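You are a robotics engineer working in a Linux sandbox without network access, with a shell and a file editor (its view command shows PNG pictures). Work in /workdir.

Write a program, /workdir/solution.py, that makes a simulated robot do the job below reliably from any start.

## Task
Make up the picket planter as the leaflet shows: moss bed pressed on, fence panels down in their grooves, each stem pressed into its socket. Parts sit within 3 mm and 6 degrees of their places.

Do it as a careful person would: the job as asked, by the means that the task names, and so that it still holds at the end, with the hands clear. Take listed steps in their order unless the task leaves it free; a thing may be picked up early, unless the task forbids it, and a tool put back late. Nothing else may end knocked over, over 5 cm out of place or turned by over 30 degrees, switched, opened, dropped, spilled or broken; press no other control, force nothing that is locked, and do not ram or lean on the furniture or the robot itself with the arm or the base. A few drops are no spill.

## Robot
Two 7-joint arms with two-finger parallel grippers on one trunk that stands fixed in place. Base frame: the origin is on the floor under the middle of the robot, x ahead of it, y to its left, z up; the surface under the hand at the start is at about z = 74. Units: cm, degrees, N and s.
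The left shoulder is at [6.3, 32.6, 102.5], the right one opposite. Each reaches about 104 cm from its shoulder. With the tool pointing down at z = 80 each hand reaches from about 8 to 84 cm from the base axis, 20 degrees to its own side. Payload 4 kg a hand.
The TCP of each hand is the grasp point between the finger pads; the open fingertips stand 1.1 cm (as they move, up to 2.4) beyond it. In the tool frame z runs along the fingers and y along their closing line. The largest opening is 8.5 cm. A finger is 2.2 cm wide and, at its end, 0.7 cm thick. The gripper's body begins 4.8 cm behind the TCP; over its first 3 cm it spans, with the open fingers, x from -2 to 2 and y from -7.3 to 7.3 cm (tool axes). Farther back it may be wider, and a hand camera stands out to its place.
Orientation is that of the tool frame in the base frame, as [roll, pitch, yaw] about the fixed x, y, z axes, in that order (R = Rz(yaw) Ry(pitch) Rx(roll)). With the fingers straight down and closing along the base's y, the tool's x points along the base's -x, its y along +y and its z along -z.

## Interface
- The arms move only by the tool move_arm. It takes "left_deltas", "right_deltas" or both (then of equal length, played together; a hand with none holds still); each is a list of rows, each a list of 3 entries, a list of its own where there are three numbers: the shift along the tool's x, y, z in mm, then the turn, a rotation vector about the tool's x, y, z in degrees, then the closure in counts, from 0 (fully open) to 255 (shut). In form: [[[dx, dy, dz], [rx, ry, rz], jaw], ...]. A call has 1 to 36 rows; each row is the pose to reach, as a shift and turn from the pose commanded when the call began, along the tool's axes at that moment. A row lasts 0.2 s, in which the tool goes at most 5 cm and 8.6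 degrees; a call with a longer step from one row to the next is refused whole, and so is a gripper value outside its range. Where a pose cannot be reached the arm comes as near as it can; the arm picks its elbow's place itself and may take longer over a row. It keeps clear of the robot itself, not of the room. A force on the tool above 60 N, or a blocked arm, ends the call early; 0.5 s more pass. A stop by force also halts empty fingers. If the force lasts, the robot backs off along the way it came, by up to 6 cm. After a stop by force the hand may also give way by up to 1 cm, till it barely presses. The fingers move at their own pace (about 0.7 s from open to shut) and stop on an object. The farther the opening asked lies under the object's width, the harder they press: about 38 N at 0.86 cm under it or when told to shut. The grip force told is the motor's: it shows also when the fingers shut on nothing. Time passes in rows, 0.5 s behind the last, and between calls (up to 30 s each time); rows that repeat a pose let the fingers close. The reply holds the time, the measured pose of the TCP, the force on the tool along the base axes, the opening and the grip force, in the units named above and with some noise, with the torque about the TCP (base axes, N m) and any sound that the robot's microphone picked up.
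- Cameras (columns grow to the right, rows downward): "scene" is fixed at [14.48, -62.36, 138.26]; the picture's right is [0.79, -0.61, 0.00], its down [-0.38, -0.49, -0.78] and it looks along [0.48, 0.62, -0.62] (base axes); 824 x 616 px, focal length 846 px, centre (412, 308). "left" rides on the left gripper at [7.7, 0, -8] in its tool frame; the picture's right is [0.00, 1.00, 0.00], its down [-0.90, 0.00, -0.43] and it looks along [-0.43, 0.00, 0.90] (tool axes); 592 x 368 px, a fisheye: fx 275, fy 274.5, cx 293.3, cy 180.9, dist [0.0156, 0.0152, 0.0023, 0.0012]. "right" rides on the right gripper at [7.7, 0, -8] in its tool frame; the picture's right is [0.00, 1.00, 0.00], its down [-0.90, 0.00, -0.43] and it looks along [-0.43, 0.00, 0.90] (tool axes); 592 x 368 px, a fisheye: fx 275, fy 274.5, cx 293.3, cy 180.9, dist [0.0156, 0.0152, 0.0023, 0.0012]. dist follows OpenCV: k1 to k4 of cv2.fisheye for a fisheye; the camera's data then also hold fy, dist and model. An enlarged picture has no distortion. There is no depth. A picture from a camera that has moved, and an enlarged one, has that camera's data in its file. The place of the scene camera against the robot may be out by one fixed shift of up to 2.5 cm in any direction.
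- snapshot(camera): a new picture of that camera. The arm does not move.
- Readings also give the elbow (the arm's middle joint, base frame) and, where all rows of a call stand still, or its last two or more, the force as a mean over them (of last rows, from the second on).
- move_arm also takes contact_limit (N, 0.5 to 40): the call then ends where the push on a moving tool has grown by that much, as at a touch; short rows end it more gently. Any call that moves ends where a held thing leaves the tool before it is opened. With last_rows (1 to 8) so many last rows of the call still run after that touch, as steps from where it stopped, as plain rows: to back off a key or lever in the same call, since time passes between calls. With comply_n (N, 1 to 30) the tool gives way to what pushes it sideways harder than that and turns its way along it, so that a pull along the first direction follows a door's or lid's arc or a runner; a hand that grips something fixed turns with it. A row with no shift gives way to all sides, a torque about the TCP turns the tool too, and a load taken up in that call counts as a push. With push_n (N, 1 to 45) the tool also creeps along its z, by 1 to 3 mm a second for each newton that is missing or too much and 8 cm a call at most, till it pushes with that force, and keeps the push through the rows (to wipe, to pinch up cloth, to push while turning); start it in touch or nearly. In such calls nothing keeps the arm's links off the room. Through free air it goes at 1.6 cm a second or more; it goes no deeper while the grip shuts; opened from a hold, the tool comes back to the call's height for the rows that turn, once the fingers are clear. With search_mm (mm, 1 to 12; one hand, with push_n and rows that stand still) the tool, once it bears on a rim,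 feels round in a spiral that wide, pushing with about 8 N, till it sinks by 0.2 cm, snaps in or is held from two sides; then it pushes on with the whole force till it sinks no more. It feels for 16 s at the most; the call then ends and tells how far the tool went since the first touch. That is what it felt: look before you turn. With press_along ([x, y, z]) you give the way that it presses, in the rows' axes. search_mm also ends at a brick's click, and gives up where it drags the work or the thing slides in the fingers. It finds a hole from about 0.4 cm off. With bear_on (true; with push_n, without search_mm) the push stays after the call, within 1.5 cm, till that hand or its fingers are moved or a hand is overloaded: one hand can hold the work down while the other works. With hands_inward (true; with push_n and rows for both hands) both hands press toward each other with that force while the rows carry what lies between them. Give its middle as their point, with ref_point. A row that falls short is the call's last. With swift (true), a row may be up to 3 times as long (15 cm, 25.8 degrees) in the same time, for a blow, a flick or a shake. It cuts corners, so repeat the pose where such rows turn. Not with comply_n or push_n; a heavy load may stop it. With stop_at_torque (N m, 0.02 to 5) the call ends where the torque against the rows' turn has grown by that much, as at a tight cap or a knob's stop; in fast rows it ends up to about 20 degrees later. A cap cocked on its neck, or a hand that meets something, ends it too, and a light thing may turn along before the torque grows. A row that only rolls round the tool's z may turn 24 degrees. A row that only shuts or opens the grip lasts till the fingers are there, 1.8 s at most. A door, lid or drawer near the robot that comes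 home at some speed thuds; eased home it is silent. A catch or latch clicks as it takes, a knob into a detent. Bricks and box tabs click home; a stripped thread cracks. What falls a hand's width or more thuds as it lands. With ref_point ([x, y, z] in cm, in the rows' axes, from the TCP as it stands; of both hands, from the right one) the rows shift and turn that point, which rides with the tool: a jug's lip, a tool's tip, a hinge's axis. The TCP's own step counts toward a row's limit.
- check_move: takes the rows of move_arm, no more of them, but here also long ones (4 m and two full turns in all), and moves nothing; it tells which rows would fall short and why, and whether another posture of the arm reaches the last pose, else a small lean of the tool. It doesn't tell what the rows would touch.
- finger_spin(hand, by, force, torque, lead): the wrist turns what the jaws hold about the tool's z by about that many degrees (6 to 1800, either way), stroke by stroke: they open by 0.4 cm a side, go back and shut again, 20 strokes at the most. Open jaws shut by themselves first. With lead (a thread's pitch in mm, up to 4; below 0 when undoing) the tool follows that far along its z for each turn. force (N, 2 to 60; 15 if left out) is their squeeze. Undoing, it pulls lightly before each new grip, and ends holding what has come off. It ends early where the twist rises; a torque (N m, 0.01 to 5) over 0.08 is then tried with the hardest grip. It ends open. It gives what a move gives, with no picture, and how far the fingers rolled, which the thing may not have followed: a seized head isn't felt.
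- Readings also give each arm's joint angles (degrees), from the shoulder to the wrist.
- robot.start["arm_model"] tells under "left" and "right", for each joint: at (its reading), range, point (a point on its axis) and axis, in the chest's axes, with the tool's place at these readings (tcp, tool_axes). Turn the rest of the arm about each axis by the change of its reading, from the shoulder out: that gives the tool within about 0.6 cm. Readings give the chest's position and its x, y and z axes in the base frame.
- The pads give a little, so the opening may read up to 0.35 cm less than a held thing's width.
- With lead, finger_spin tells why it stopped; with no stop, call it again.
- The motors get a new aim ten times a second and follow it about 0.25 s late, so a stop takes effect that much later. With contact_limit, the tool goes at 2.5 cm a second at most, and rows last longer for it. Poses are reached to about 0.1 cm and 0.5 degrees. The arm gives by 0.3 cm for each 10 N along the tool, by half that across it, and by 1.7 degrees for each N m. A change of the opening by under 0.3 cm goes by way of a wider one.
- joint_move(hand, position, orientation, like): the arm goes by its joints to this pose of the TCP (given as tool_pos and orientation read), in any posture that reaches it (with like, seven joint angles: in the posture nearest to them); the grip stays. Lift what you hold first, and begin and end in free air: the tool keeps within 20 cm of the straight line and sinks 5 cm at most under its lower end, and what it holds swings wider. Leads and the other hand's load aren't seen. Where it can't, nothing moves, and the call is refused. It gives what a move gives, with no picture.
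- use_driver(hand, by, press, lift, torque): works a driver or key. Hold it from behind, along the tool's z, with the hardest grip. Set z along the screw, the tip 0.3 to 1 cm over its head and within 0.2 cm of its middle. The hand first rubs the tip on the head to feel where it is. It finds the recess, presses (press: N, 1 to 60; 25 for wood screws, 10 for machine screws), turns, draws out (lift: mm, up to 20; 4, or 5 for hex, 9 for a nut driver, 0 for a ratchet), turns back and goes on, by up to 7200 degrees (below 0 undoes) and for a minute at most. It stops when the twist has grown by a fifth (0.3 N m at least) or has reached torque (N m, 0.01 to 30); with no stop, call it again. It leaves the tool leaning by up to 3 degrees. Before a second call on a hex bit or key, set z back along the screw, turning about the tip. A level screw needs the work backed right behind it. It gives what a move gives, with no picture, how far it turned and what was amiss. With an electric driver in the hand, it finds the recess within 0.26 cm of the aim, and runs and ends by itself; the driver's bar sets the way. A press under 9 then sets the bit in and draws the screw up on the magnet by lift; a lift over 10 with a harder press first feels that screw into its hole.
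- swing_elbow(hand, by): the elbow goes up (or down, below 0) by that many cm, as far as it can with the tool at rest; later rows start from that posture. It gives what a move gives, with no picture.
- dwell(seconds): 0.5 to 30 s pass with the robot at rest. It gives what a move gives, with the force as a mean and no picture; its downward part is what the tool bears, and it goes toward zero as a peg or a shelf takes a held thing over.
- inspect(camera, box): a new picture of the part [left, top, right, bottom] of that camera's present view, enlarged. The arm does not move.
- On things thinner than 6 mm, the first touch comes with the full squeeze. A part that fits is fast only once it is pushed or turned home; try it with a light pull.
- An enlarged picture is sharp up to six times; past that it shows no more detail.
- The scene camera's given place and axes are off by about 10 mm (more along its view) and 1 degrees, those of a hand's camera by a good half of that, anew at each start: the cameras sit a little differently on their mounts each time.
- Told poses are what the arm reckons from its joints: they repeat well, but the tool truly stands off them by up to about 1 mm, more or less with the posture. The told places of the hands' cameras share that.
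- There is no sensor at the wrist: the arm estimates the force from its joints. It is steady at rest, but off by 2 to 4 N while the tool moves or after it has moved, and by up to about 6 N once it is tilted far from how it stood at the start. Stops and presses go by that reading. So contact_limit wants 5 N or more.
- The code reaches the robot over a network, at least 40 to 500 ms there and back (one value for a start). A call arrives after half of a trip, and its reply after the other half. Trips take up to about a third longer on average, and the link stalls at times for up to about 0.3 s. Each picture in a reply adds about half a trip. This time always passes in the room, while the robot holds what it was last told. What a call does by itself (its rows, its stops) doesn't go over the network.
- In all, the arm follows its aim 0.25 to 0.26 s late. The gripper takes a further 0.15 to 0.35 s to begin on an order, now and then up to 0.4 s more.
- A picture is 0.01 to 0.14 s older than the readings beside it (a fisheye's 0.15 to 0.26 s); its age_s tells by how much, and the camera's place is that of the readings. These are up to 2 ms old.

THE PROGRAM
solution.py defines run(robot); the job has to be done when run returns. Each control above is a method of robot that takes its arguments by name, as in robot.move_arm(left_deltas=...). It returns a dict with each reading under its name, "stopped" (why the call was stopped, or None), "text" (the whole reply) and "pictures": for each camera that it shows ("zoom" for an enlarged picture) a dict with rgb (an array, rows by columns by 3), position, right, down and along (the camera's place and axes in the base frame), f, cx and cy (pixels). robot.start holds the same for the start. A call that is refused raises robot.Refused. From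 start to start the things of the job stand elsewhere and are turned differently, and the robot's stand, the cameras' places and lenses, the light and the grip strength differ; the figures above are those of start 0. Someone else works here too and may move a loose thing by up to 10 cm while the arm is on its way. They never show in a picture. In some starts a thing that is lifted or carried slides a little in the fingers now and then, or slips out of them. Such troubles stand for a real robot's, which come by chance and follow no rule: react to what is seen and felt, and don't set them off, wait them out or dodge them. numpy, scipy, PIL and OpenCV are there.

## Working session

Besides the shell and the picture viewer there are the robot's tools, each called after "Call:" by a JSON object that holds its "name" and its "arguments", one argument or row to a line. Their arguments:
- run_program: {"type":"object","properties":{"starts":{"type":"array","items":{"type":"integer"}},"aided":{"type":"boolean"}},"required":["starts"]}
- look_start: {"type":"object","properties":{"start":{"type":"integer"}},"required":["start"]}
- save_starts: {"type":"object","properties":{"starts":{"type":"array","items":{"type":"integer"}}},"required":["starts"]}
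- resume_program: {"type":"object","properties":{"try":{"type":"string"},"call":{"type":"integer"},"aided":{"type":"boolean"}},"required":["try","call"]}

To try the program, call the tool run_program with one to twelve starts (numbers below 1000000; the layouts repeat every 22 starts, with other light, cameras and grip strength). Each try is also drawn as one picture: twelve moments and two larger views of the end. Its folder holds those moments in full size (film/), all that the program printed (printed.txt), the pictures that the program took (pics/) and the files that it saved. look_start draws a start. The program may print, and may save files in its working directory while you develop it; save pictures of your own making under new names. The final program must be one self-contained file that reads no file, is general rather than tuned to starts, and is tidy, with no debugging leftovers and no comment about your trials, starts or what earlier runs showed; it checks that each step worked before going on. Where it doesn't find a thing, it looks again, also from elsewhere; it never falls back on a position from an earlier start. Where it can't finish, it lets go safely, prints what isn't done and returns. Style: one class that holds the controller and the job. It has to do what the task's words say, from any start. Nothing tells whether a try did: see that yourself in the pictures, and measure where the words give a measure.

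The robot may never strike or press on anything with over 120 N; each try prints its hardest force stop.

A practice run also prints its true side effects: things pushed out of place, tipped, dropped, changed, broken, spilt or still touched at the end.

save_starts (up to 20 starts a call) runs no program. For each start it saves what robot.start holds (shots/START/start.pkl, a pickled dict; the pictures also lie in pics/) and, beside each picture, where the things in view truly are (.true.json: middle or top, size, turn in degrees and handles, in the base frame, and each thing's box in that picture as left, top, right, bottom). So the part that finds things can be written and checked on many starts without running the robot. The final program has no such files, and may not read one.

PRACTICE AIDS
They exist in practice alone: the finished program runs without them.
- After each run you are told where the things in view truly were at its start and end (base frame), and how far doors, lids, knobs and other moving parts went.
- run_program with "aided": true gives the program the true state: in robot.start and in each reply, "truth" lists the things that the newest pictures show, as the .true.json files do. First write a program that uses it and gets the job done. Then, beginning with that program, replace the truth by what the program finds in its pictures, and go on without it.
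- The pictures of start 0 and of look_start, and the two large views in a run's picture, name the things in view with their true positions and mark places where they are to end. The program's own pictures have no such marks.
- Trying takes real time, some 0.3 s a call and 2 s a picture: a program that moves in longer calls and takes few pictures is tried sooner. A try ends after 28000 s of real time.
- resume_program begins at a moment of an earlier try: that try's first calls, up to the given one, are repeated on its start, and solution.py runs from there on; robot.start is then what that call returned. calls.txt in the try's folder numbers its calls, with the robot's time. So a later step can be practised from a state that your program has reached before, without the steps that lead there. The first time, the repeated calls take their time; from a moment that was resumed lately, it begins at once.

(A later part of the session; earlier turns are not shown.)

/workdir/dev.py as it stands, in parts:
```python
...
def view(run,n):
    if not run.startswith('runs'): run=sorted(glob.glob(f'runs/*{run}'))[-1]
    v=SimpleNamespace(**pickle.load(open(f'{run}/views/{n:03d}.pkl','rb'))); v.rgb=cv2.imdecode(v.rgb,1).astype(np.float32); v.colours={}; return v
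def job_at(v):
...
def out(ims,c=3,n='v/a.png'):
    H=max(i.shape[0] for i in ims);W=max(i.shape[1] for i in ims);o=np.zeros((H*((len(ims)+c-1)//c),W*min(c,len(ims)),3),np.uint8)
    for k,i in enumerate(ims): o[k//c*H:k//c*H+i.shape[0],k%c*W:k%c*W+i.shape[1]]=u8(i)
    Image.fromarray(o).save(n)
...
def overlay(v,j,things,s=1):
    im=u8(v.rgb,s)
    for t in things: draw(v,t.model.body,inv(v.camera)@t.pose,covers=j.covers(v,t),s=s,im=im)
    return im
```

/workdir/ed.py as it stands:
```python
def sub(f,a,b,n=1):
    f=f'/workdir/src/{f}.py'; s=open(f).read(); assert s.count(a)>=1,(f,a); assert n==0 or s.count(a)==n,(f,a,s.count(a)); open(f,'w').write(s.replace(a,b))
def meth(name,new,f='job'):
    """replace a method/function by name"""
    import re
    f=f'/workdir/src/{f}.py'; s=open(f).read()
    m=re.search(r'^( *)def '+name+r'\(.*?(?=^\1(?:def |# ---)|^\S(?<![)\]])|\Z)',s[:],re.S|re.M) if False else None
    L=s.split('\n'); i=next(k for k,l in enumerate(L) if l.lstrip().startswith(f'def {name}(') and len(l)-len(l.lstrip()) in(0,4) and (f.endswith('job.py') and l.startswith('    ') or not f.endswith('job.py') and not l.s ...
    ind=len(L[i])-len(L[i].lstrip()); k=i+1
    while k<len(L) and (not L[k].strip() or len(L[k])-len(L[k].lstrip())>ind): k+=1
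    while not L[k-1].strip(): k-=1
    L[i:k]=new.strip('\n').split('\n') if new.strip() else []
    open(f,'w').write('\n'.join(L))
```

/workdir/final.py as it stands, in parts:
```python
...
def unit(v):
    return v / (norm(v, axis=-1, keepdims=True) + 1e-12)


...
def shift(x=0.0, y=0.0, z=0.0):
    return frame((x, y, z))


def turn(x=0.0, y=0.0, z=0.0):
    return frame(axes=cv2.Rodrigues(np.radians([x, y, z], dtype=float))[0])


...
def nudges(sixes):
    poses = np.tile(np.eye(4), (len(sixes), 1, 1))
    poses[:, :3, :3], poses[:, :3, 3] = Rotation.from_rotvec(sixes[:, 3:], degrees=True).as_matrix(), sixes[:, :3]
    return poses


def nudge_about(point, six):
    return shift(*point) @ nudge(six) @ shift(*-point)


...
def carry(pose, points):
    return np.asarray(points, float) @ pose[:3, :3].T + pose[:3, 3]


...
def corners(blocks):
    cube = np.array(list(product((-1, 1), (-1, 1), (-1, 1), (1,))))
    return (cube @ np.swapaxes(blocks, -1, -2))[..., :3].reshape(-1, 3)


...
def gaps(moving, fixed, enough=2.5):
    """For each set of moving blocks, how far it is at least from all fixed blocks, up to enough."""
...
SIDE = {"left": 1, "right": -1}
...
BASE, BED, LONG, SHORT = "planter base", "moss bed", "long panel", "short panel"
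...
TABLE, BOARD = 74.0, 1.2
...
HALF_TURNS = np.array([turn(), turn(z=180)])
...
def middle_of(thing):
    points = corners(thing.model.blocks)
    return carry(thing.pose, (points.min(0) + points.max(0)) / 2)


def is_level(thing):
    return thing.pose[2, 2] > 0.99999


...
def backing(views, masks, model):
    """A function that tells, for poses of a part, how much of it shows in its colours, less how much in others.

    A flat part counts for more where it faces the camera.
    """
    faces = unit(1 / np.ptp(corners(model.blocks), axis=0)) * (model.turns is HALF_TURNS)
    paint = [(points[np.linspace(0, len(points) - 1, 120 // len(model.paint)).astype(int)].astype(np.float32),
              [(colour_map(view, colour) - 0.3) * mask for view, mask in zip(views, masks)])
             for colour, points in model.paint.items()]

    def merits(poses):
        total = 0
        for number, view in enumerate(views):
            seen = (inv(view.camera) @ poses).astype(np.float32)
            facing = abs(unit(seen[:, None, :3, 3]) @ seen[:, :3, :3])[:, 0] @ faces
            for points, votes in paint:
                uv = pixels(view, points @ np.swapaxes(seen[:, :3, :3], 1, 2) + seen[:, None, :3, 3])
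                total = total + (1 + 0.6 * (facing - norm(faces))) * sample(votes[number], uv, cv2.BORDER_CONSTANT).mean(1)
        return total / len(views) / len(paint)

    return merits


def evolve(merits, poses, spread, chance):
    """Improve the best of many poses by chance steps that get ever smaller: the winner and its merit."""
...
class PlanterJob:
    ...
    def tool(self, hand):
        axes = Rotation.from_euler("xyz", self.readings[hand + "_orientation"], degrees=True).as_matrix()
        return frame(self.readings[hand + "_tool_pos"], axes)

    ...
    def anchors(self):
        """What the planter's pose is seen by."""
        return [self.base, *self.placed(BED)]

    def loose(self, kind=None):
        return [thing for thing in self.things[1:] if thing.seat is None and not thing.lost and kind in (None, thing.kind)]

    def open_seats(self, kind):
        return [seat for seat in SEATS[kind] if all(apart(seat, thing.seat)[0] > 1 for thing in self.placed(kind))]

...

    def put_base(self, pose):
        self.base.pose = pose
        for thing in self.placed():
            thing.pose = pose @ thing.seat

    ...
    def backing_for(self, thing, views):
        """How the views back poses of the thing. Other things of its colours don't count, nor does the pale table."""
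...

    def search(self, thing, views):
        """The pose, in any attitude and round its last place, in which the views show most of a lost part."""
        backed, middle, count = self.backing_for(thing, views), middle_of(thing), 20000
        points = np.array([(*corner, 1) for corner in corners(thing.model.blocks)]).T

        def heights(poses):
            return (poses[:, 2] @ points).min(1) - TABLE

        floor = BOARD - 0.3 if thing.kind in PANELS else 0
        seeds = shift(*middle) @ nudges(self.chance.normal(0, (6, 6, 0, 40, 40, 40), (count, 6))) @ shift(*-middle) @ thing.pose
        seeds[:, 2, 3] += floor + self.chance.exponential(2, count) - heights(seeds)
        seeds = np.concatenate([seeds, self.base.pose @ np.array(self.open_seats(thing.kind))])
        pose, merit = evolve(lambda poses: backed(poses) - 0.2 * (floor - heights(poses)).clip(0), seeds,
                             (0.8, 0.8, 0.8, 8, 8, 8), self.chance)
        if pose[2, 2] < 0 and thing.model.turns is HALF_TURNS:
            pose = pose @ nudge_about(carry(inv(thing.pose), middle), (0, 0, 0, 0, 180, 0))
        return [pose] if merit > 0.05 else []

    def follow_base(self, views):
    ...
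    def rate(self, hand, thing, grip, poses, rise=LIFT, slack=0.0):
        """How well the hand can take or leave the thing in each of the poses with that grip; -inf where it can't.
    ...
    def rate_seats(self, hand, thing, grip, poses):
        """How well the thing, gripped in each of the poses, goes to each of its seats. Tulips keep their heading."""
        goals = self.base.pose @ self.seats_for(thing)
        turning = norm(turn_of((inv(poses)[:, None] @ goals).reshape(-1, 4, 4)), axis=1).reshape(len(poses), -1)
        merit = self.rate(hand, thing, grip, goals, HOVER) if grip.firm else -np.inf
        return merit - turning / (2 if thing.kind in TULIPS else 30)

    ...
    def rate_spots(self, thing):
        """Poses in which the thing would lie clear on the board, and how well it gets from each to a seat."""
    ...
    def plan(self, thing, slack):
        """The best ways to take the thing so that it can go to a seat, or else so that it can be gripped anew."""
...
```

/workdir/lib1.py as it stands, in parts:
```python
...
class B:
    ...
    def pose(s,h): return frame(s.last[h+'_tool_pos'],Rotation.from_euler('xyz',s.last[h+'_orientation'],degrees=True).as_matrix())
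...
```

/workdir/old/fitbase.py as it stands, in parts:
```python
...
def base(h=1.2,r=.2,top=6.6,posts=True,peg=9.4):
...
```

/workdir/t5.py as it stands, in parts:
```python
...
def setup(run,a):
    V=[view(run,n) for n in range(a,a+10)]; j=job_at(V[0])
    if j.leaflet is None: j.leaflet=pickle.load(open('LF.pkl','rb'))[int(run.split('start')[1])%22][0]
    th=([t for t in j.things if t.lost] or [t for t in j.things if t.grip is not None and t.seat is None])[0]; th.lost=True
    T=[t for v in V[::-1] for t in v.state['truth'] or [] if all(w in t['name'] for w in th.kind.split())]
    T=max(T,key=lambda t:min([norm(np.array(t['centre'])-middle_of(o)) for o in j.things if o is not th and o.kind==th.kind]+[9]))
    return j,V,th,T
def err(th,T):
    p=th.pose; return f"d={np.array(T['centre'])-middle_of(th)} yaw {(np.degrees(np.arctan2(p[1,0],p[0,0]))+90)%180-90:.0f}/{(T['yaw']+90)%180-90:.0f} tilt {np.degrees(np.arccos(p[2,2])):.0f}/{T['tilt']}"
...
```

```bash
cd /workdir && grep -n "==\|!!\|DROP\|search\|planter base" runs/021_start81/log.txt | cut -c1-200 | tail -70
```

```text
164:  search [86, 95] 1 [0.57] short panel [40.41 17.89 75.57] yaw -6.4 tilt 89.5 true d=[-0.01 -0.09 -0.17] yaw 84.0 tilt 90
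173:  fit [99, 100] r [0.42 0.76] moved [0.07 0.18] planter base [ 47.15 -10.04  78.99] yaw 0.2 tilt 0.0 true d=[-0.15  0.04  0.01] yaw -90.0 tilt 0 0.4s
174:== short panel call 411 t=972.0 cpu 79
190:== short panel call 444 t=1072.1 cpu 88
199:== yellow tulip call 460 t=1108.6 cpu 90
204:  DROP low yellow tulip [ 52.88 -41.89  85.15] yaw -1.0 tilt 5.4 true d=[ 0.02 -0.01  0.05] yaw -89.0 tilt 5 call 470
205:!!  RuntimeError('the yellow tulip was dropped for practice') call 471 view 111
206:  search [112, 121] 1 [0.45] yellow tulip [ 57.96 -46.97  77.15] yaw -35.3 tilt 94.4 true d=[-0.06 -0.03 -0.15] yaw 55.0 tilt 96
213:  fit [124, 125] r [0.65 0.24] moved [0.09 0.1 ] planter base [ 47.05 -10.06  78.98] yaw 0.1 tilt 0.0 true d=[-0.05  0.06  0.02] yaw -90.0 tilt 0 0.5s
214:!!R  RuntimeError('the planter base could not be made out') call 520 view 125
218:  fit [136, 137] r [0.79 0.32] moved [0.17 0.36] planter base [ 46.97 -10.01  78.99] yaw 0.4 tilt 0.0 true d=[0.03 0.01 0.01] yaw -90.0 tilt 0 0.5s
219:== yellow tulip call 565 t=1325.4 cpu 106
233:== yellow tulip call 586 t=1385.0 cpu 111
238:  DROP low yellow tulip [ 42.68 -46.87  85.51] yaw 72.3 tilt 7.8 true d=[-0.08  0.07 -0.01] yaw -106.0 tilt 8 call 595
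239:!!  RuntimeError('the yellow tulip was dropped for practice') call 596 view 143
240:  search [144, 153] 1 [0.19] yellow tulip [ 43.5  -45.63  82.81] yaw 110.3 tilt 19.4 true d=[-0.    0.03 -0.01] yaw -101.0 tilt 19
247:  fit [156, 157] r [0.72 0.62] moved [0.12 0.04] planter base [ 47.16 -10.1   78.98] yaw 0.1 tilt 0.0 true d=[-0.16  0.1   0.02] yaw -90.0 tilt 0 0.5s
248:== yellow tulip call 645 t=1508.3 cpu 121
262:== grass tuft call 667 t=1571.0 cpu 126
270:  DROP low grass tuft [ 61.72 -27.65  80.6 ] yaw 164.6 tilt 79.4 true d=[-0.12 -0.05 -0.1 ] yaw -105.0 tilt 80 call 680
271:!!  RuntimeError('the grass tuft was dropped for practice') call 681 view 165
272:  search [166, 175] 1 [0.65] grass tuft [ 64.46 -26.94  76.46] yaw 162.7 tilt 82.1 true d=[-0.06 -0.06 -0.26] yaw -101.0 tilt 82
279:  fit [178, 179] r [0.57 0.71] moved [0.13 0.03] planter base [ 47.2  -10.11  78.99] yaw 0.1 tilt 0.0 true d=[-0.2   0.11  0.01] yaw -90.0 tilt 0 0.4s
280:== grass tuft call 731 t=1710.7 cpu 138
288:  DROP low grass tuft [ 35.72 -41.4   79.14] yaw 28.4 tilt 74.6 true d=[-0.02 -0.   -0.04] yaw 121.0 tilt 73 call 745
289:!!  RuntimeError('the grass tuft was dropped for practice') call 746 view 182
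290:  search [183, 192] 1 [0.66] grass tuft [ 34.89 -41.53  76.23] yaw 35.8 tilt 77.4 true d=[-0.09 -0.07 -0.23] yaw 117.0 tilt 79
297:  fit [195, 196] r [0.74 0.71] moved [0.07 0.06] planter base [ 47.13 -10.12  78.99] yaw 0.1 tilt 0.0 true d=[-0.13  0.12  0.01] yaw -90.0 tilt 0 0.4s
298:== grass tuft call 796 t=1853.3 cpu 151
308:!!  RuntimeError('the grass tuft has turned in the fingers') call 812 view 201
310:  search [202, 211] 1 [0.64] grass tuft [57.27 24.31 76.46] yaw -167.1 tilt 81.0 true d=[-0.07 -0.01 -0.16] yaw -83.0 tilt 83
317:  fit [214, 215] r [0.68 0.71] moved [0.07 0.18] planter base [ 47.11 -10.01  78.98] yaw 0.2 tilt 0.0 true d=[-0.11  0.01  0.02] yaw -90.0 tilt 0 0.5s
318:== grass tuft call 871 t=2026.2 cpu 165
327:== grass tuft call 888 t=2078.0 cpu 171
341:== grass tuft call 910 t=2141.1 cpu 176
350:!!  RuntimeError('the grass tuft slipped out of the fingers') call 923 view 226
351:  search [227, 236] 1 [0.63] grass tuft [58.05 24.55 76.43] yaw -165.5 tilt 82.5 true d=[-0.05  0.05 -0.13] yaw -81.0 tilt 83
358:  fit [239, 240] r [0.68 0.59] moved [0.09 0.26] planter base [47.04 -9.98 78.98] yaw 0.3 tilt 0.0 true d=[-0.04 -0.02  0.02] yaw -90.0 tilt 0 0.5s
359:== grass tuft call 973 t=2283.1 cpu 187
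373:== red tulip call 995 t=2345.0 cpu 192
378:  DROP low red tulip [ 52.34 -33.31  84.69] yaw 2.4 tilt 5.9 true d=[0.06 0.01 0.01] yaw -85.0 tilt 6 call 1004
379:!!  RuntimeError('the red tulip was dropped for practice') call 1005 view 246
380:  search [247, 256] 1 [0.48] red tulip [ 45.71 -27.63  76.33] yaw -179.8 tilt 84.7 true d=[-0.11 -0.07 -0.13] yaw 90.0 tilt 86
387:  fit [259, 260] r [0.67 0.41] moved [0.16 0.26] planter base [ 47.13 -10.08  78.98] yaw 0.3 tilt 0.0 true d=[-0.13  0.08  0.02] yaw -90.0 tilt 0 0.4s
388:== red tulip call 1054 t=2467.2 cpu 202
394:!!  RuntimeError('the red tulip is not where it was seen') call 1061 view 263
395:  search [264, 273] 1 [0.42] red tulip [ 42.16 -41.46  82.  ] yaw -19.5 tilt 6.3 true d=[-0.16 -0.04 -0.3 ] yaw -90.0 tilt 7
402:  fit [276, 277] r [0.76 0.78] moved [0.05 0.11] planter base [ 47.14 -10.03  78.98] yaw 0.2 tilt 0.0 true d=[-0.14  0.03  0.02] yaw -90.0 tilt 0 0.5s
403:== red tulip call 1110 t=2583.0 cpu 215
414:  DROP low red tulip [ 41.96 -42.32  84.59] yaw 61.9 tilt 1.4 true d=[-0.06  0.02  0.01] yaw -95.0 tilt 1 call 1126
415:!!  RuntimeError('the red tulip was dropped for practice') call 1127 view 282
416:  search [283, 292] 1 [0.52] red tulip [ 45.73 -39.94  77.23] yaw 46.2 tilt 94.0 true d=[ 0.07  0.04 -0.23] yaw -25.0 tilt 97
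423:  fit [295, 296] r [0.8  0.57] moved [0.04 0.15] planter base [ 47.16 -10.07  78.98] yaw 0.1 tilt 0.0 true d=[-0.16  0.07  0.02] yaw -90.0 tilt 0 0.3s
424:== red tulip call 1176 t=2717.0 cpu 230
441:== red tulip call 1201 t=2787.4 cpu 238
445:!!  RuntimeError('no red tulip can be taken') call 1207 view 305
449:  fit [316, 317] r [0.74 0.73] moved [0.16 0.1 ] planter base [ 46.96 -10.06  78.97] yaw -0.0 tilt 0.0 true d=[0.04 0.06 0.03] yaw -90.0 tilt 0 0.4s
450:== red tulip call 1252 t=2898.5 cpu 251
454:!!  RuntimeError('no red tulip can be taken') call 1256 view 319
458:  fit [330, 331] r [0.28 0.52] moved [0.33 0.  ] planter base [ 47.29 -10.07  78.98] yaw -0.0 tilt 0.0 true d=[-0.29  0.07  0.02] yaw -90.0 tilt 0 0.5s
459:!!R  RuntimeError('the planter base could not be made out') call 1301 view 331
463:  fit [342, 343] r [0.66 0.51] moved [0.11 0.23] planter base [ 47.07 -10.09  78.98] yaw 0.2 tilt 0.0 true d=[-0.07  0.09  0.02] yaw -90.0 tilt 0 0.6s
464:== red tulip call 1346 t=3087.6 cpu 267
468:!!  RuntimeError('no red tulip can be taken') call 1351 view 345
472:  fit [356, 357] r [0.73 0.66] moved [0.1  0.21] planter base [ 46.97 -10.08  78.97] yaw -0.0 tilt 0.0 true d=[0.03 0.08 0.03] yaw -90.0 tilt 0 0.7s
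473:== red tulip call 1397 t=3202.4 cpu 281
477:!!  RuntimeError('no red tulip can be taken') call 1401 view 359
481:  fit [370, 371] r [0.79 0.8 ] moved [0.17 0.2 ] planter base [ 47.13 -10.02  78.98] yaw 0.2 tilt 0.0 true d=[-0.13  0.02  0.02] yaw -90.0 tilt 0 0.7s
482:== red tulip call 1446 t=3303.4 cpu 296
486:!!  RuntimeError('no red tulip can be taken') call 1450 view 373
```

```bash
cd /workdir && cat > t14.py <<'E'
from dev import *
run,n,kind=sys.argv[1],int(sys.argv[2]),eval(sys.argv[3])
v=view(run,n); j=job_at(v); th=[t for t in j.loose(kind) if not is_level(t)][0]
takes=th.model.turns
print(th.pose, middle_of(th))
for slack in (0,.25,.5):
  for hand in SIDE:
    for g in th.model.grips:
      r=j.rate(hand,th,g,th.pose@takes,slack=slack)
      if r.max()>-1e9: print(slack,hand,round(g.cost,1),g.firm,g.width,g.tool[:3,3],r.max(),j.rate_seats(hand,th,g,th.pose@takes).max())
  print('plan',slack,[(w.hand,w.merit) for w in j.plan(th,slack)])
sp,on=j.rate_spots(th); print(len(sp))
out([overlay(v,j,[th]),overlay(view(run,n-1),j,[th])],2)
E
export OMP_NUM_THREADS=1; python t14.py 021_start78 164 YELLOW; cp v/a.png v/b.png; python t14.py 021_start81 319 RED
```

```text
[[  0.66  -0.74   0.13  54.69]
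 [ -0.06   0.13   0.99 -47.19]
 [ -0.75  -0.66   0.04  76.07]
 [  0.     0.     0.     1.  ]] [ 55.61 -40.35  76.36]
plan 0 []
plan 0.25 []
0.5 right 21.4 False 1.27 [2.15 0.   2.3 ] 33.56653179785593 -inf
0.5 right 24.7 False 1.27 [2.38 0.   1.46] 36.26277364763149 -inf
plan 0.5 []
0
[[  0.    -0.05  -1.    51.95]
 [  1.    -0.01   0.01 -27.81]
 [ -0.01  -1.     0.05  76.  ]
 [  0.     0.     0.     1.  ]] [ 45.66 -27.78  76.29]
0 left 28.1 False 2.52 [ 2.24  0.   12.44] 34.56049331810982 -inf
0 left 24.7 False 2.52 [ 2.33  0.   11.72] 36.81528332706202 -inf
0 left 14.7 False 2.52 [ 1.5   0.   11.72] 37.0 -inf
0 right 44.7 False 0.67 [ 2.38  0.   -1.14] 35.384165312459864 -inf
0 right 44.7 False 0.67 [ 2.37  0.   -1.14] 35.38358830423242 -inf
0 right 29.7 False 0.54 [2.37 0.   8.64] 15.74556100819903 -inf
0 right 30.4 False 0.54 [2.43 0.   8.64] 16.18020791806248 -inf
0 right 27.1 False 0.54 [2.2 0.  7.8] 32.7607488147065 -inf
0 right 30.4 False 0.54 [2.43 0.   6.96] 31.19549780705475 -inf
plan 0 []
0.25 left 28.1 False 2.52 [ 2.24  0.   12.44] 36.76766275795099 -inf
0.25 left 24.7 False 2.52 [ 2.33  0.   11.72] 37.0 -inf
0.25 left 14.7 False 2.52 [ 1.5   0.   11.72] 37.0 -inf
0.25 right 44.7 False 0.67 [ 2.38  0.   -1.14] 37.0 -inf
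0.25 right 44.7 False 0.67 [ 2.37  0.   -1.14] 37.0 -inf
0.25 right 29.7 False 0.54 [2.37 0.   8.64] 17.791270338092676 -inf
0.25 right 26.4 False 0.54 [2.15 0.   7.8 ] 34.54572632379816 -inf
0.25 right 29.7 False 0.54 [2.37 0.   6.96] 32.677704917704496 -inf
0.25 right 30.4 False 0.54 [2.43 0.   8.64] 18.20810214550893 -inf
0.25 right 27.1 False 0.54 [2.2 0.  7.8] 34.77031156149967 -inf
0.25 right 30.4 False 0.54 [2.43 0.   6.96] 33.133372616612505 -inf
plan 0.25 []
0.5 left 28.1 False 2.52 [ 2.24  0.   12.44] 37.0 -inf
0.5 left 24.7 False 2.52 [ 2.33  0.   11.72] 37.0 -inf
0.5 left 14.7 False 2.52 [ 1.5   0.   11.72] 37.0 -inf
0.5 right 44.7 False 0.67 [ 2.38  0.   -1.14] 36.42611226150591 -inf
0.5 right 44.7 False 0.67 [ 2.37  0.   -1.14] 36.42306941419238 -inf
0.5 right 29.7 False 0.54 [2.37 0.   8.64] 20.088681887203176 -inf
0.5 right 26.4 False 0.54 [2.15 0.   7.8 ] 33.14868688192506 -inf
0.5 right 29.7 False 0.54 [2.37 0.   6.96] 31.69133955666165 -inf
0.5 right 30.4 False 0.54 [2.43 0.   8.64] 20.3448360706497 -inf
0.5 right 27.1 False 0.54 [2.2 0.  7.8] 33.37327211962655 -inf
0.5 right 30.4 False 0.54 [2.43 0.   6.96] 31.916010765919463 -inf
plan 0.5 []
0
```

View /workdir/v/b.png

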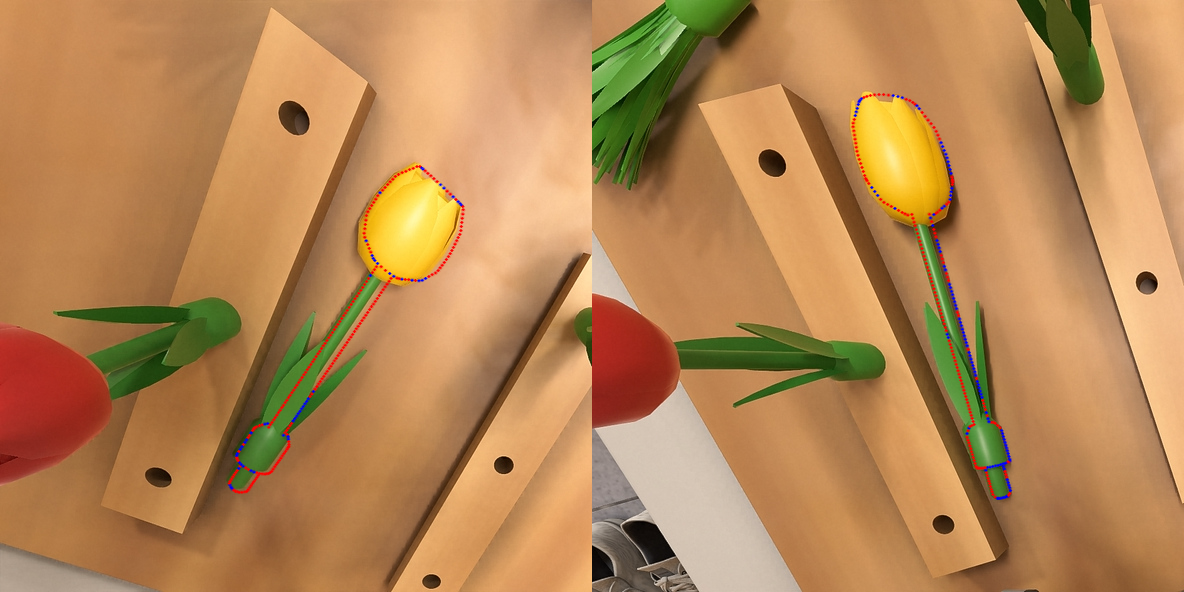

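```bash
cd /workdir && ls runs | head -8; ls runs/001*/pics | head -30; ls v
```

```text
003_start0
004_start0
005_start0
006_start0
006_start13
006_start2
007_start0
008_start13
a.png
b.png
m0.png
m1.png
m2.pngls: cannot access 'runs/001*/pics': No such file or directory
```

View /workdir/start0/pics/000_scene.png

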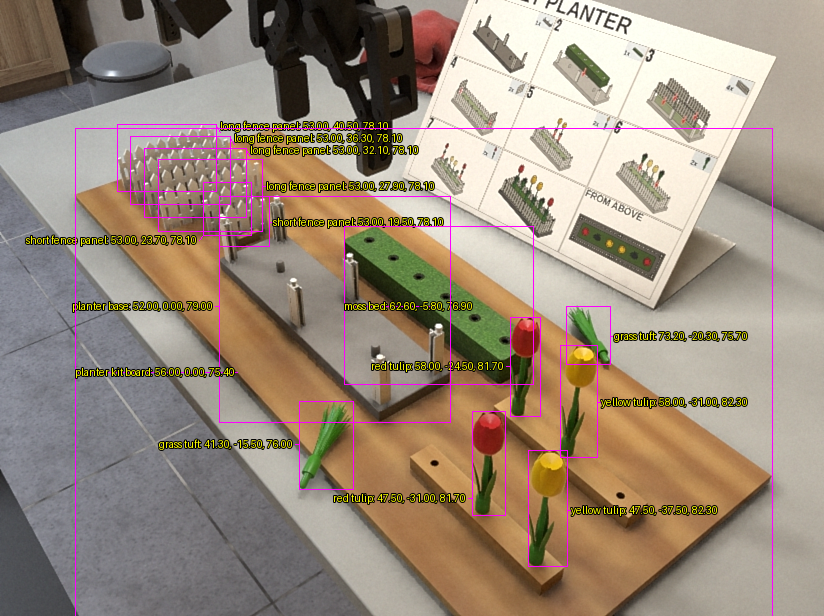

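```bash
cd /workdir && grep -n "==\|!!\|DROP\|search\|fit \[\|pick" runs/021_start76/log.txt | cut -c1-190 | awk 'NR<=26 || (NR>=42 && NR<=85)'; grep -n "search\|fit \[.*moss\|!!" runs/020_start80/log.txt | cut -c1-190 | head
```

```text
35:  fit [17, 18] l [0.78 0.58] moved [0.28 0.16] planter base [47.11  5.03 78.96] yaw -0.2 tilt 0.0 true d=[-0.11 -0.03  0.04] yaw -90.0 tilt 0 0.3s
36:== moss bed call 66 t=142.9 cpu 13
37:  pick left merit 73.2 at [-0.   -3.6   3.09] w 5 cost 0.8 z [ 0. -0. -1.] x [0. 1. 0.] call 69
38:  fit [19] l [0.87] moved [0.37 2.36] moss bed [59.6  31.68 76.9 ] yaw 2.4 tilt 0.0 true d=[ 0.1   0.02 -0.  ] yaw 92.0 tilt 0 0.3s
42:  DROP hover moss bed [47.17  4.98 85.47] yaw 0.2 tilt 0.2 true d=[0.03 0.02 0.03] yaw 90.0 tilt 0 call 76
43:!!  RuntimeError('the moss bed was dropped for practice') call 77 view 19
44:  search [20, 29] 1 [0.65] moss bed [47.2   5.06 78.67] yaw 0.2 tilt 36.4 true d=[-0.2  -0.06 -0.07] yaw 90.0 tilt 0
47:  fit [30, 31] l [0.67 0.62] moved [0.29 3.34] moss bed [47.08  4.88 78.96] yaw 0.3 tilt 34.9 true d=[-0.08  0.12 -0.36] yaw 90.0 tilt 0 1.3s
51:  fit [32, 33] l [0.59 0.81] moved [0.26 0.11] planter base [46.93  4.83 78.97] yaw -0.1 tilt 0.0 true d=[0.07 0.17 0.03] yaw -90.0 tilt 0 0.3s
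52:== moss bed call 127 t=275.2 cpu 21
55:  fit [34, 35] l [0.69 0.47] moved [0.46 5.25] moss bed [47.1  4.8 79.3] yaw -0.0 tilt 40.1 true d=[-0.1  0.2 -0.7] yaw 90.0 tilt 0 0.2s
56:  pick left merit 53.5 at [-0.   -3.6   3.09] w 5 cost 0.8 z [-0.52 -0.   -0.86] x [ 0. -1.  0.] call 133
57:  fit [36] l [0.5] moved [0.52 0.08] moss bed [47.4   4.37 79.3 ] yaw 0.0 tilt 40.1 true d=[-0.4   0.63 -0.7 ] yaw 90.0 tilt 0 0.3s
61:!!  RuntimeError('the moss bed was missed by the fingers') call 139 view 36
62:  search [37, 46] 1 [0.63] moss bed [46.58  5.4  78.31] yaw 2.3 tilt 36.2 true d=[-0.18 -0.4   0.19] yaw 91.0 tilt 0
65:  fit [47, 48] l [0.58 0.67] moved [ 0.85 14.25] moss bed [46.63  5.2  77.78] yaw 0.8 tilt 22.0 true d=[-0.23 -0.2   0.72] yaw 91.0 tilt 0 1.4s
69:  fit [49, 50] l [0.8  0.82] moved [0.61 0.68] planter base [46.33  4.88 78.98] yaw 0.6 tilt 0.0 true d=[0.07 0.12 0.02] yaw -89.0 tilt 0 0.3s
70:== moss bed call 189 t=404.3 cpu 29
73:  fit [51, 52] l [0.51 0.67] moved [0.84 4.24] moss bed [46.43  4.91 78.44] yaw 0.6 tilt 26.2 true d=[-0.03  0.09  0.06] yaw 91.0 tilt 0 0.2s
74:  pick right merit 41.5 at [-0.   -6.88  3.36] w 5 cost 16.3 z [-0.27  0.42 -0.87] x [0.11 0.91 0.4 ] call 196
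75:  fit [53] r [0.52] moved [0.73 0.5 ] moss bed [45.78  5.24 78.44] yaw 1.1 tilt 26.2 true d=[ 0.62 -0.24  0.06] yaw 91.0 tilt 0 0.3s
107:!!  RuntimeError('the moss bed did not go home') call 240 view 61
109:  search [62, 71] 1 [0.56] moss bed [ 58.91 -23.88  76.91] yaw 0.0 tilt 27.2 true d=[-0.51 -0.22 -0.01] yaw 89.0 tilt 0
112:  fit [72, 73] r [0.57 0.73] moved [ 0.47 29.28] moss bed [ 58.51 -24.08  77.02] yaw -0.9 tilt 2.1 true d=[-0.11 -0.02 -0.12] yaw 89.0 tilt 0 1.4s
113:  search [62, 71] 1 [0.47] grass tuft [ 78.32 -33.07  75.62] yaw 91.0 tilt 76.1 true d=[ 0.08 -0.83 -0.52] yaw -180.0 tilt 83
116:  fit [74, 75] r [0.76 0.58] moved [0.86 9.42] grass tuft [ 78.41 -33.66  75.34] yaw 85.7 tilt 83.8 true d=[-0.01 -0.24 -0.24] yaw -180.0 tilt 83 3.1s
179:  pick left merit 71.0 at [0.   0.   6.14] w 0.32 cost 0.0 z [ 0. -0. -1.] x [1. 0. 0.] call 412
180:  fit [102] l [0.92] moved [0.51 0.09] long panel [48.04 45.52 78.2 ] yaw -0.1 tilt 0.0 true d=[-0.04 -0.02 -0.1 ] yaw 0.0 tilt 0 0.4s
191:== short panel call 430 t=983.1 cpu 65
192:  pick left merit 68.9 at [0.   0.   6.14] w 0.32 cost 0.0 z [ 0. -0. -1.] x [1. 0. 0.] call 433
193:  fit [107] l [0.92] moved [0.31 0.03] short panel [48.04 24.53 78.2 ] yaw 0.0 tilt 0.0 true d=[-0.04 -0.03 -0.1 ] yaw 0.0 tilt 0 0.3s
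197:  DROP hover short panel [ 45.49 -10.01  86.87] yaw -0.9 tilt 0.4 true d=[-0.09 -0.09 -0.07] yaw -1.0 tilt 0 call 440
198:!!  RuntimeError('the short panel was dropped for practice') call 441 view 107
199:  search [108, 117] 1 [0.33] short panel [45.63 -8.04 81.85] yaw -85.9 tilt 78.4 true d=[-0.03  0.24 -0.45] yaw 0.0 tilt 68
203:  fit [118, 119, 120] r [0.88 0.58 0.68] moved [ 1.07 10.75] short panel [45.75 -7.98 81.31] yaw -89.7 tilt 68.7 true d=[-0.15  0.18  0.09] yaw 0.0 tilt 68 4.6s
204:  fit [118, 119, 120] r [0.88 0.57 0.68] moved [ 1.07 10.85] short panel [45.75 -7.98 81.32] yaw -89.7 tilt 68.5 true d=[-0.15  0.18  0.08] yaw 0.0 tilt 68 0.3s
208:  fit [121, 122] l [0.84 0.74] moved [1.87 0.34] planter base [46.04  5.05 79.  ] yaw -0.8 tilt 0.0 true d=[-0.14 -0.05  0.  ] yaw -91.0 tilt 0 0.5s
209:== short panel call 494 t=1124.7 cpu 78
213:  fit [123, 124, 125] r [0.78 0.78 0.82] moved [0.05 0.58] short panel [45.75 -7.95 81.39] yaw -89.5 tilt 68.0 true d=[-0.15  0.15  0.01] yaw 0.0 tilt 68 1.8s
214:  fit [123, 124, 125] r [0.78 0.78 0.81] moved [0.05 0.55] short panel [45.75 -7.95 81.39] yaw -89.5 tilt 68.0 true d=[-0.15  0.15  0.01] yaw 0.0 tilt 68 0.2s
215:  pick left merit 80.9 at [0.   0.   6.14] w 0.32 cost 0.0 z [ 0. -0. -1.] x [1. 0. 0.] call 504
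216:  fit [126] l [0.97] moved [0.16 0.28] short panel [48.05 28.74 78.2 ] yaw -0.3 tilt 0.0 true d=[-0.05 -0.04 -0.1 ] yaw 0.0 tilt 0 0.3s
219:  DROP low short panel [48.04 28.21 81.77] yaw -8.3 tilt 6.2 true d=[-0.04 -0.01 -0.07] yaw -8.0 tilt 6 call 510
220:!!  RuntimeError('the short panel was dropped for practice') call 511 view 126
221:  search [127, 136] 1 [0.62] short panel [54.07 30.08 75.38] yaw 58.3 tilt 88.3 true d=[-0.17 -0.18  0.02] yaw -31.0 tilt 90
225:  fit [137, 138, 139] l [0.69 0.78 0.74] moved [0.36 3.23] short panel [53.92 29.83 75.47] yaw 58.9 tilt 90.2 true d=[-0.02  0.07 -0.07] yaw -31.0 tilt 90 5.6s
226:  fit [137, 138, 139] l [0.69 0.78 0.73] moved [0.36 3.28] short panel [53.92 29.83 75.47] yaw 58.9 tilt 90.2 true d=[-0.02  0.07 -0.07] yaw -31.0 tilt 90 0.3s
230:  fit [140, 141] l [0.92 0.74] moved [0.21 0.16] planter base [45.92  4.88 79.01] yaw -0.9 tilt 0.0 true d=[-0.02  0.12 -0.01] yaw -91.0 tilt 0 0.5s
231:== short panel call 562 t=1266.8 cpu 95
235:  fit [142, 143, 144] r [0.25 0.49 0.93] moved [0.21 0.4 ] short panel [45.72 -7.82 81.54] yaw -89.5 tilt 68.4 true d=[-0.12  0.02 -0.14] yaw 0.0 tilt 68 2.7s
236:  fit [142, 143, 144] r [0.25 0.49 0.92] moved [0.21 0.41] short panel [45.72 -7.82 81.54] yaw -89.5 tilt 68.4 true d=[-0.12  0.02 -0.14] yaw 0.0 tilt 68 0.3s
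237:  pick left merit 0.1 at [ 1.62 -1.97  3.  ] w 6.0 cost 40 z [-0.   -0.37 -0.93] x [-1.   -0.01  0.01] call 573
238:  fit [145] l [0.92] moved [0.21 0.21] short panel [45.54 -7.95 81.54] yaw -89.7 tilt 68.4 true d=[ 0.06  0.15 -0.14] yaw 0.0 tilt 68 0.6s
242:!!  RuntimeError('the short panel was missed by the fingers') call 581 view 145
243:  search [146, 155] 1 [0.26] short panel [45.49 -4.66 78.38] yaw 0.5 tilt 80.6 true d=[ 0.21 -0.64  2.02] yaw -2.0 tilt 90
247:  fit [156, 157, 158] r [0.48 0.61 0.82] moved [  5.62 172.17] short panel [45.13 -4.74 78.33] yaw 177.9 tilt 90.1 true d=[ 0.57 -0.56  2.07] yaw -2.0 tilt 90 3.0s
248:  fit [156, 157, 158] r [0.48 0.62 0.82] moved [  5.64 172.25] short panel [45.16 -4.73 78.32] yaw 178.5 tilt 89.6 true d=[ 0.54 -0.57  2.08] yaw -2.0 tilt 90 0.2s
252:  fit [159, 160] l [0.6  0.48] moved [0.16 0.05] planter base [46.05  4.78 78.98] yaw -0.9 tilt 0.0 true d=[-0.15  0.22  0.02] yaw -91.0 tilt 0 0.4s
253:== short panel call 634 t=1426.1 cpu 110
257:  fit [161, 162, 163] l [0.63 0.62 0.5 ] moved [0.08 1.89] short panel [53.9  29.87 75.4 ] yaw 58.9 tilt 90.3 true d=[0.   0.03 0.  ] yaw -31.0 tilt 90 2.2s
258:  fit [161, 162, 163] l [0.59 0.68 0.49] moved [0.09 1.74] short panel [53.9  29.86 75.38] yaw 59.0 tilt 90.2 true d=[-0.    0.04  0.02] yaw -31.0 tilt 90 0.2s
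259:  pick left merit -5.1 at [ 1.62 -1.97  3.  ] w 6.0 cost 40 z [ 0.02 -0.02 -1.  ] x [ 0.86 -0.52  0.03] call 644
260:  fit [164] l [0.84] moved [0.14 0.13] short panel [54.02 29.94 75.38] yaw 59.1 tilt 90.2 true d=[-0.12 -0.04  0.02] yaw -31.0 tilt 90 0.5s
264:  pick right merit 148.0 at [-1.69  0.    6.36] w 0.32 cost 23.3 z [-0.08  0.69 -0.72] x [-0.99 -0.01  0.11] call 656
265:  fit [165, 166] r [0.96 0.87] moved [0.2  1.99] short panel [ 46.75  -3.51 106.13] yaw -123.9 tilt 47.6 true d=[ 0.05  0.11 -0.13] yaw 161.0 tilt 47 0.7s
268:== short panel call 664 t=1515.9 cpu 118
277:== short panel call 677 t=1546.0 cpu 120
281:  fit [171, 172, 173] r [0.3  0.44 0.42] moved [0.89 4.92] short panel [45.38 -4.99 78.91] yaw 176.2 tilt 93.4 true d=[ 0.32 -0.31  1.49] yaw -2.0 tilt 90 1.5s
282:  fit [171, 172, 173] r [0.33 0.46 0.43] moved [1.04 6.35] short panel [45.38 -5.02 79.  ] yaw 175.6 tilt 94.2 true d=[ 0.32 -0.28  1.4 ] yaw -2.0 tilt 90 0.2s
283:!!  RuntimeError('the short panel is not where it was seen') call 684 view 173
38:  fit [19] l [0.59] moved [0.05 0.42] moss bed [73.66 -4.93 76.9 ] yaw 0.4 tilt 0.0 true d=[-0.16 -0.07 -0.  ] yaw -90.0 tilt 0 0.0s
42:!!  RuntimeError('the moss bed slipped out of the fingers') call 75 view 19
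43:  search [20, 29] 1 [0.64] moss bed [73.98 -4.9  77.19] yaw 178.0 tilt 21.6 true d=[-0.28 -0.   -0.29] yaw -90.0 tilt 0
46:  fit [30, 31] r [0.52 0.89] moved [ 0.25 22.02] moss bed [73.55 -5.06 77.28] yaw -179.9 tilt 1.1 true d=[ 0.15  0.16 -0.38] yaw -90.0 tilt 0 1.6s
54:  fit [34, 35] r [0.79 0.71] moved [0.12 1.46] moss bed [73.56 -4.98 77.21] yaw -179.8 tilt 0.8 true d=[ 0.14  0.08 -0.31] yaw -90.0 tilt 0 0.3s
56:  fit [36] r [0.41] moved [0.26 0.05] moss bed [73.78 -5.13 77.21] yaw -179.9 tilt 0.8 true d=[-0.08  0.23 -0.31] yaw -90.0 tilt 0 0.0s
71:!!  RuntimeError('the long panel slipped out of the fingers') call 153 view 39
72:  search [40, 49] 1 [0.2] long panel [63.14 23.05 78.74] yaw 0.3 tilt 1.6 true d=[-0.04 -0.15 -0.64] yaw 0.0 tilt 0
163:!!  RuntimeError('the short panel is not where it was seen') call 342 view 89
164:  search [90, 99] 1 [0.22] short panel [63.01 18.95 79.17] yaw -0.1 tilt 2.8 true d=[-0.01 -0.25 -1.07] yaw 0.0 tilt 0
```

```bash
cd /workdir && cat > t15.py <<'E'
from dev import *
from t5 import setup,err
for run,a in (('runs/021_start76',20),('runs/021_start76',37),('runs/021_start76',62),('runs/020_start80',20),('runs/021_start76',146),('runs/021_start76',108)):
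    j,V,th,T=setup(run,a); p0=th.pose
    b=j.backing_for(th,V)
    for k in range(2):
        t=time.time(); th.pose=p0; r=j.search(th,V); th.pose=r[0]; o=f"{run} {a} {th.kind} {b(th.pose[None])[0]:.3f} {err(th,T)} {time.time()-t:.1f}s"
        if th.kind==BED:
            tp=shift(*T['centre'])@turn(z=T['yaw']-90)@shift(z=-1.7); o+=f' true {b(tp[None])[0]:.3f}'
        print(o,flush=True)
E
export OMP_NUM_THREADS=1; python t15.py
```

```text
runs/021_start76 20 moss bed 0.645 d=[-0.2   0.03  0.86] yaw 0/-90 tilt 34/0 1.4s true 0.593
runs/021_start76 20 moss bed 0.646 d=[-0.19 -0.03  0.97] yaw -0/-90 tilt 35/0 1.3s true 0.593
runs/021_start76 37 moss bed 0.629 d=[-0.13 -0.19  0.73] yaw 4/-89 tilt 38/0 1.5s true 0.575
runs/021_start76 37 moss bed 0.629 d=[-0.15 -0.36  0.44] yaw 1/-89 tilt 37/0 1.4s true 0.575
runs/021_start76 62 moss bed 0.535 d=[-0.35 -0.64 -0.25] yaw -2/89 tilt 57/0 1.5s true 0.482
runs/021_start76 62 moss bed 0.533 d=[-0.19 -0.37 -0.91] yaw 1/89 tilt 59/0 1.4s true 0.482
runs/020_start80 20 moss bed 0.643 d=[-0.23  0.08 -0.31] yaw -2/-90 tilt 22/0 1.6s true 0.605
runs/020_start80 20 moss bed 0.642 d=[-0.22  0.07 -0.57] yaw -3/-90 tilt 21/0 1.6s true 0.605
runs/021_start76 146 short panel 0.259 d=[ 0.13 -0.68  1.83] yaw -82/-2 tilt 73/90 1.6s
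runs/021_start76 146 short panel 0.258 d=[-0.73 -0.54  2.16] yaw 81/-2 tilt 86/90 1.3s
runs/021_start76 108 short panel 0.332 d=[-0.16  0.22 -0.44] yaw -1/0 tilt 80/68 1.6s
runs/021_start76 108 short panel 0.333 d=[ 0.02  0.2  -0.62] yaw 6/0 tilt 84/68 1.5s
```

```bash
cd /workdir && python - <<'E'
from ed import *
sub('find','''    faces = unit(1 / np.ptp(corners(model.blocks), axis=0)) * (model.turns is HALF_TURNS)
''','''    flat = np.ptp(corners(model.blocks)[:, 1]) < 1
''')
sub('find','''            facing = abs(unit(seen[:, None, :3, 3]) @ seen[:, :3, :3])[:, 0] @ faces
''','''            facing = abs(unit(seen[:, :3, 3]) * seen[:, :3, 1] @ np.ones(3))
''')
sub('find','(1 + 0.6 * (facing - norm(faces)))','(1 + 0.6 * flat * (facing - 1))')
sub('job','''    def put_base(self, pose):''','''    def sunk(self, thing, poses):
        """How deep the thing would reach into the planter in each of the poses."""
        planter = [solid for other in self.anchors() if other is not thing for solid in other.pose @ other.model.blocks]
        return -gaps(poses[:, None] @ thing.model.blocks[-1:], np.array([*self.ground, *planter]), 0.0)

    def put_base(self, pose):''')
meth('search','''
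    def search(self, thing, views):
        """The pose, in any attitude and round its last place, in which the views show most of a lost part."""
        backed, middle, count = self.backing_for(thing, views), middle_of(thing), 20000
        points = np.array([(*corner, 1) for corner in corners(thing.model.blocks)]).T

        def merits(poses):
            tipped = norm(poses[:, 2, :2], axis=1) * (thing.kind == BED)
            return backed(poses) - 0.2 * (self.sunk(thing, poses) - 0.3).clip(0) - 0.1 * tipped

        seeds = shift(*middle) @ nudges(self.chance.normal(0, (6, 6, 0, 40, 40, 40), (count, 6))) @ shift(*-middle) @ thing.pose
        seeds[:, 2, 3] += TABLE + self.chance.exponential(3, count) - (seeds[:, 2] @ points).min(1)
        seeds = np.concatenate([seeds, self.base.pose @ np.array(self.open_seats(thing.kind))])
        pose, merit = evolve(merits, seeds, (0.8, 0.8, 0.8, 8, 8, 8), self.chance)
        if pose[2, 2] < 0 and thing.model.turns is HALF_TURNS:
            pose = pose @ nudge_about(carry(inv(thing.pose), middle), (0, 0, 0, 0, 180, 0))
        return [pose] if merit > 0.05 else []
''')
E
export OMP_NUM_THREADS=1; python t15.py; python t5.py 'runs/018*' | cut -c1-220
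```

```text
runs/021_start76 20 moss bed 0.684 d=[-0.16 -0.22  0.13] yaw 1/-90 tilt 1/0 1.9s true 0.679
runs/021_start76 20 moss bed 0.683 d=[-0.04 -0.25  0.23] yaw 0/-90 tilt 0/0 2.1s true 0.679
runs/021_start76 37 moss bed 0.665 d=[-0.19 -0.44 -0.17] yaw 1/-89 tilt 0/0 2.0s true 0.657
runs/021_start76 37 moss bed 0.665 d=[-0.14 -0.37 -0.16] yaw 1/-89 tilt 1/0 1.7s true 0.657
runs/021_start76 62 moss bed 0.583 d=[-0.43  0.61  0.06] yaw -0/89 tilt 2/0 1.7s true 0.550
runs/021_start76 62 moss bed 0.583 d=[-0.38  0.67  0.16] yaw -0/89 tilt 0/0 1.6s true 0.550
runs/020_start80 20 moss bed 0.676 d=[-0.18  0.13 -0.42] yaw -0/-90 tilt 1/0 1.7s true 0.653
runs/020_start80 20 moss bed 0.674 d=[-0.14  0.1  -0.6 ] yaw -0/-90 tilt 1/0 1.7s true 0.653
runs/021_start76 146 short panel 0.230 d=[-0.91 -0.16  0.18] yaw 86/-2 tilt 86/90 1.5s
runs/021_start76 146 short panel 0.239 d=[-0.8  -0.15  0.16] yaw -90/-2 tilt 86/90 1.6s
runs/021_start76 108 short panel 0.327 d=[-0.1   0.16 -0.44] yaw 4/0 tilt 79/68 1.6s
runs/021_start76 108 short panel 0.329 d=[-0.02  0.14 -0.54] yaw 4/0 tilt 79/68 1.6s
015_start48 35 [52.9 29.2 78.4] | 1 0.22 d=[-0.32 -0.88  0.41] yaw -0/0 tilt 51/50 1.7s
015_start51 25 [44.1 14.5 77.6] | 1 0.20 d=[-0.05 -0.38 -0.2 ] yaw -1/0 tilt 28/34 1.9s
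016_start64 28 [48.  14.8 78. ] | 1 0.11 d=[-0.14  0.11 -0.63] yaw -11/-11 tilt 14/13 1.9s
018_start48 20 [52.1 20.3 77.7] | 1 0.47 d=[ 0.12 18.84 -0.25] yaw 88/0 tilt 50/34 => False [0.18 0.14 0.24] d=[ 0.12 18.84 -0.25] yaw 88/0 tilt 50/34 8.1s
018_start48 41 [53.4 29.8 77.6] | 1 0.39 d=[ 1.13 26.37 -1.37] yaw 87/0 tilt 46/34 => False [0. 0. 0.] d=[ 1.13 26.37 -1.37] yaw 87/0 tilt 46/34 3.1s
018_start51 20 [42.9 13.  78.1] | 1 0.47 d=[ 0.58 21.86 -0.46] yaw 90/0 tilt 51/2 => False [0. 0. 0.] d=[ 0.58 21.86 -0.46] yaw 90/0 tilt 51/2 3.4s
018_start51 36 [43.6 12.5 76.8] | 1 0.51 d=[ 1.27 23.63 -0.68] yaw -90/-2 tilt 52/90 => False [0.2 0.  0. ] d=[ 1.27 23.63 -0.68] yaw -90/-2 tilt 52/90 7.1s
018_start64 20 [ 50.6 -17.6  79.7] | 1 0.53 d=[ 2.87 -2.01  4.56] yaw -89/-90 tilt 89/0 => False [0.   0.13 0.07] d=[ 2.87 -2.01  4.56] yaw -89/-90 tilt 89/0 8.3s
018_start64 33 [ 50.6 -17.6  79.7] | 1 0.41 d=[  5.12 -40.41   3.92] yaw -1/-90 tilt 88/0 => True [0.83 0.58 0.58] d=[  5.12 -39.59   3.04] yaw -4/-90 tilt 91/0 11.1s
018_start64 49 [ 50.6 -17.6  79.7] | 1 0.31 d=[  1.35 -44.96   3.09] yaw -2/-90 tilt 60/0 => False [0.29 0.23 0.36] d=[  1.35 -44.96   3.09] yaw -2/-90 tilt 60/0 9.5s
```

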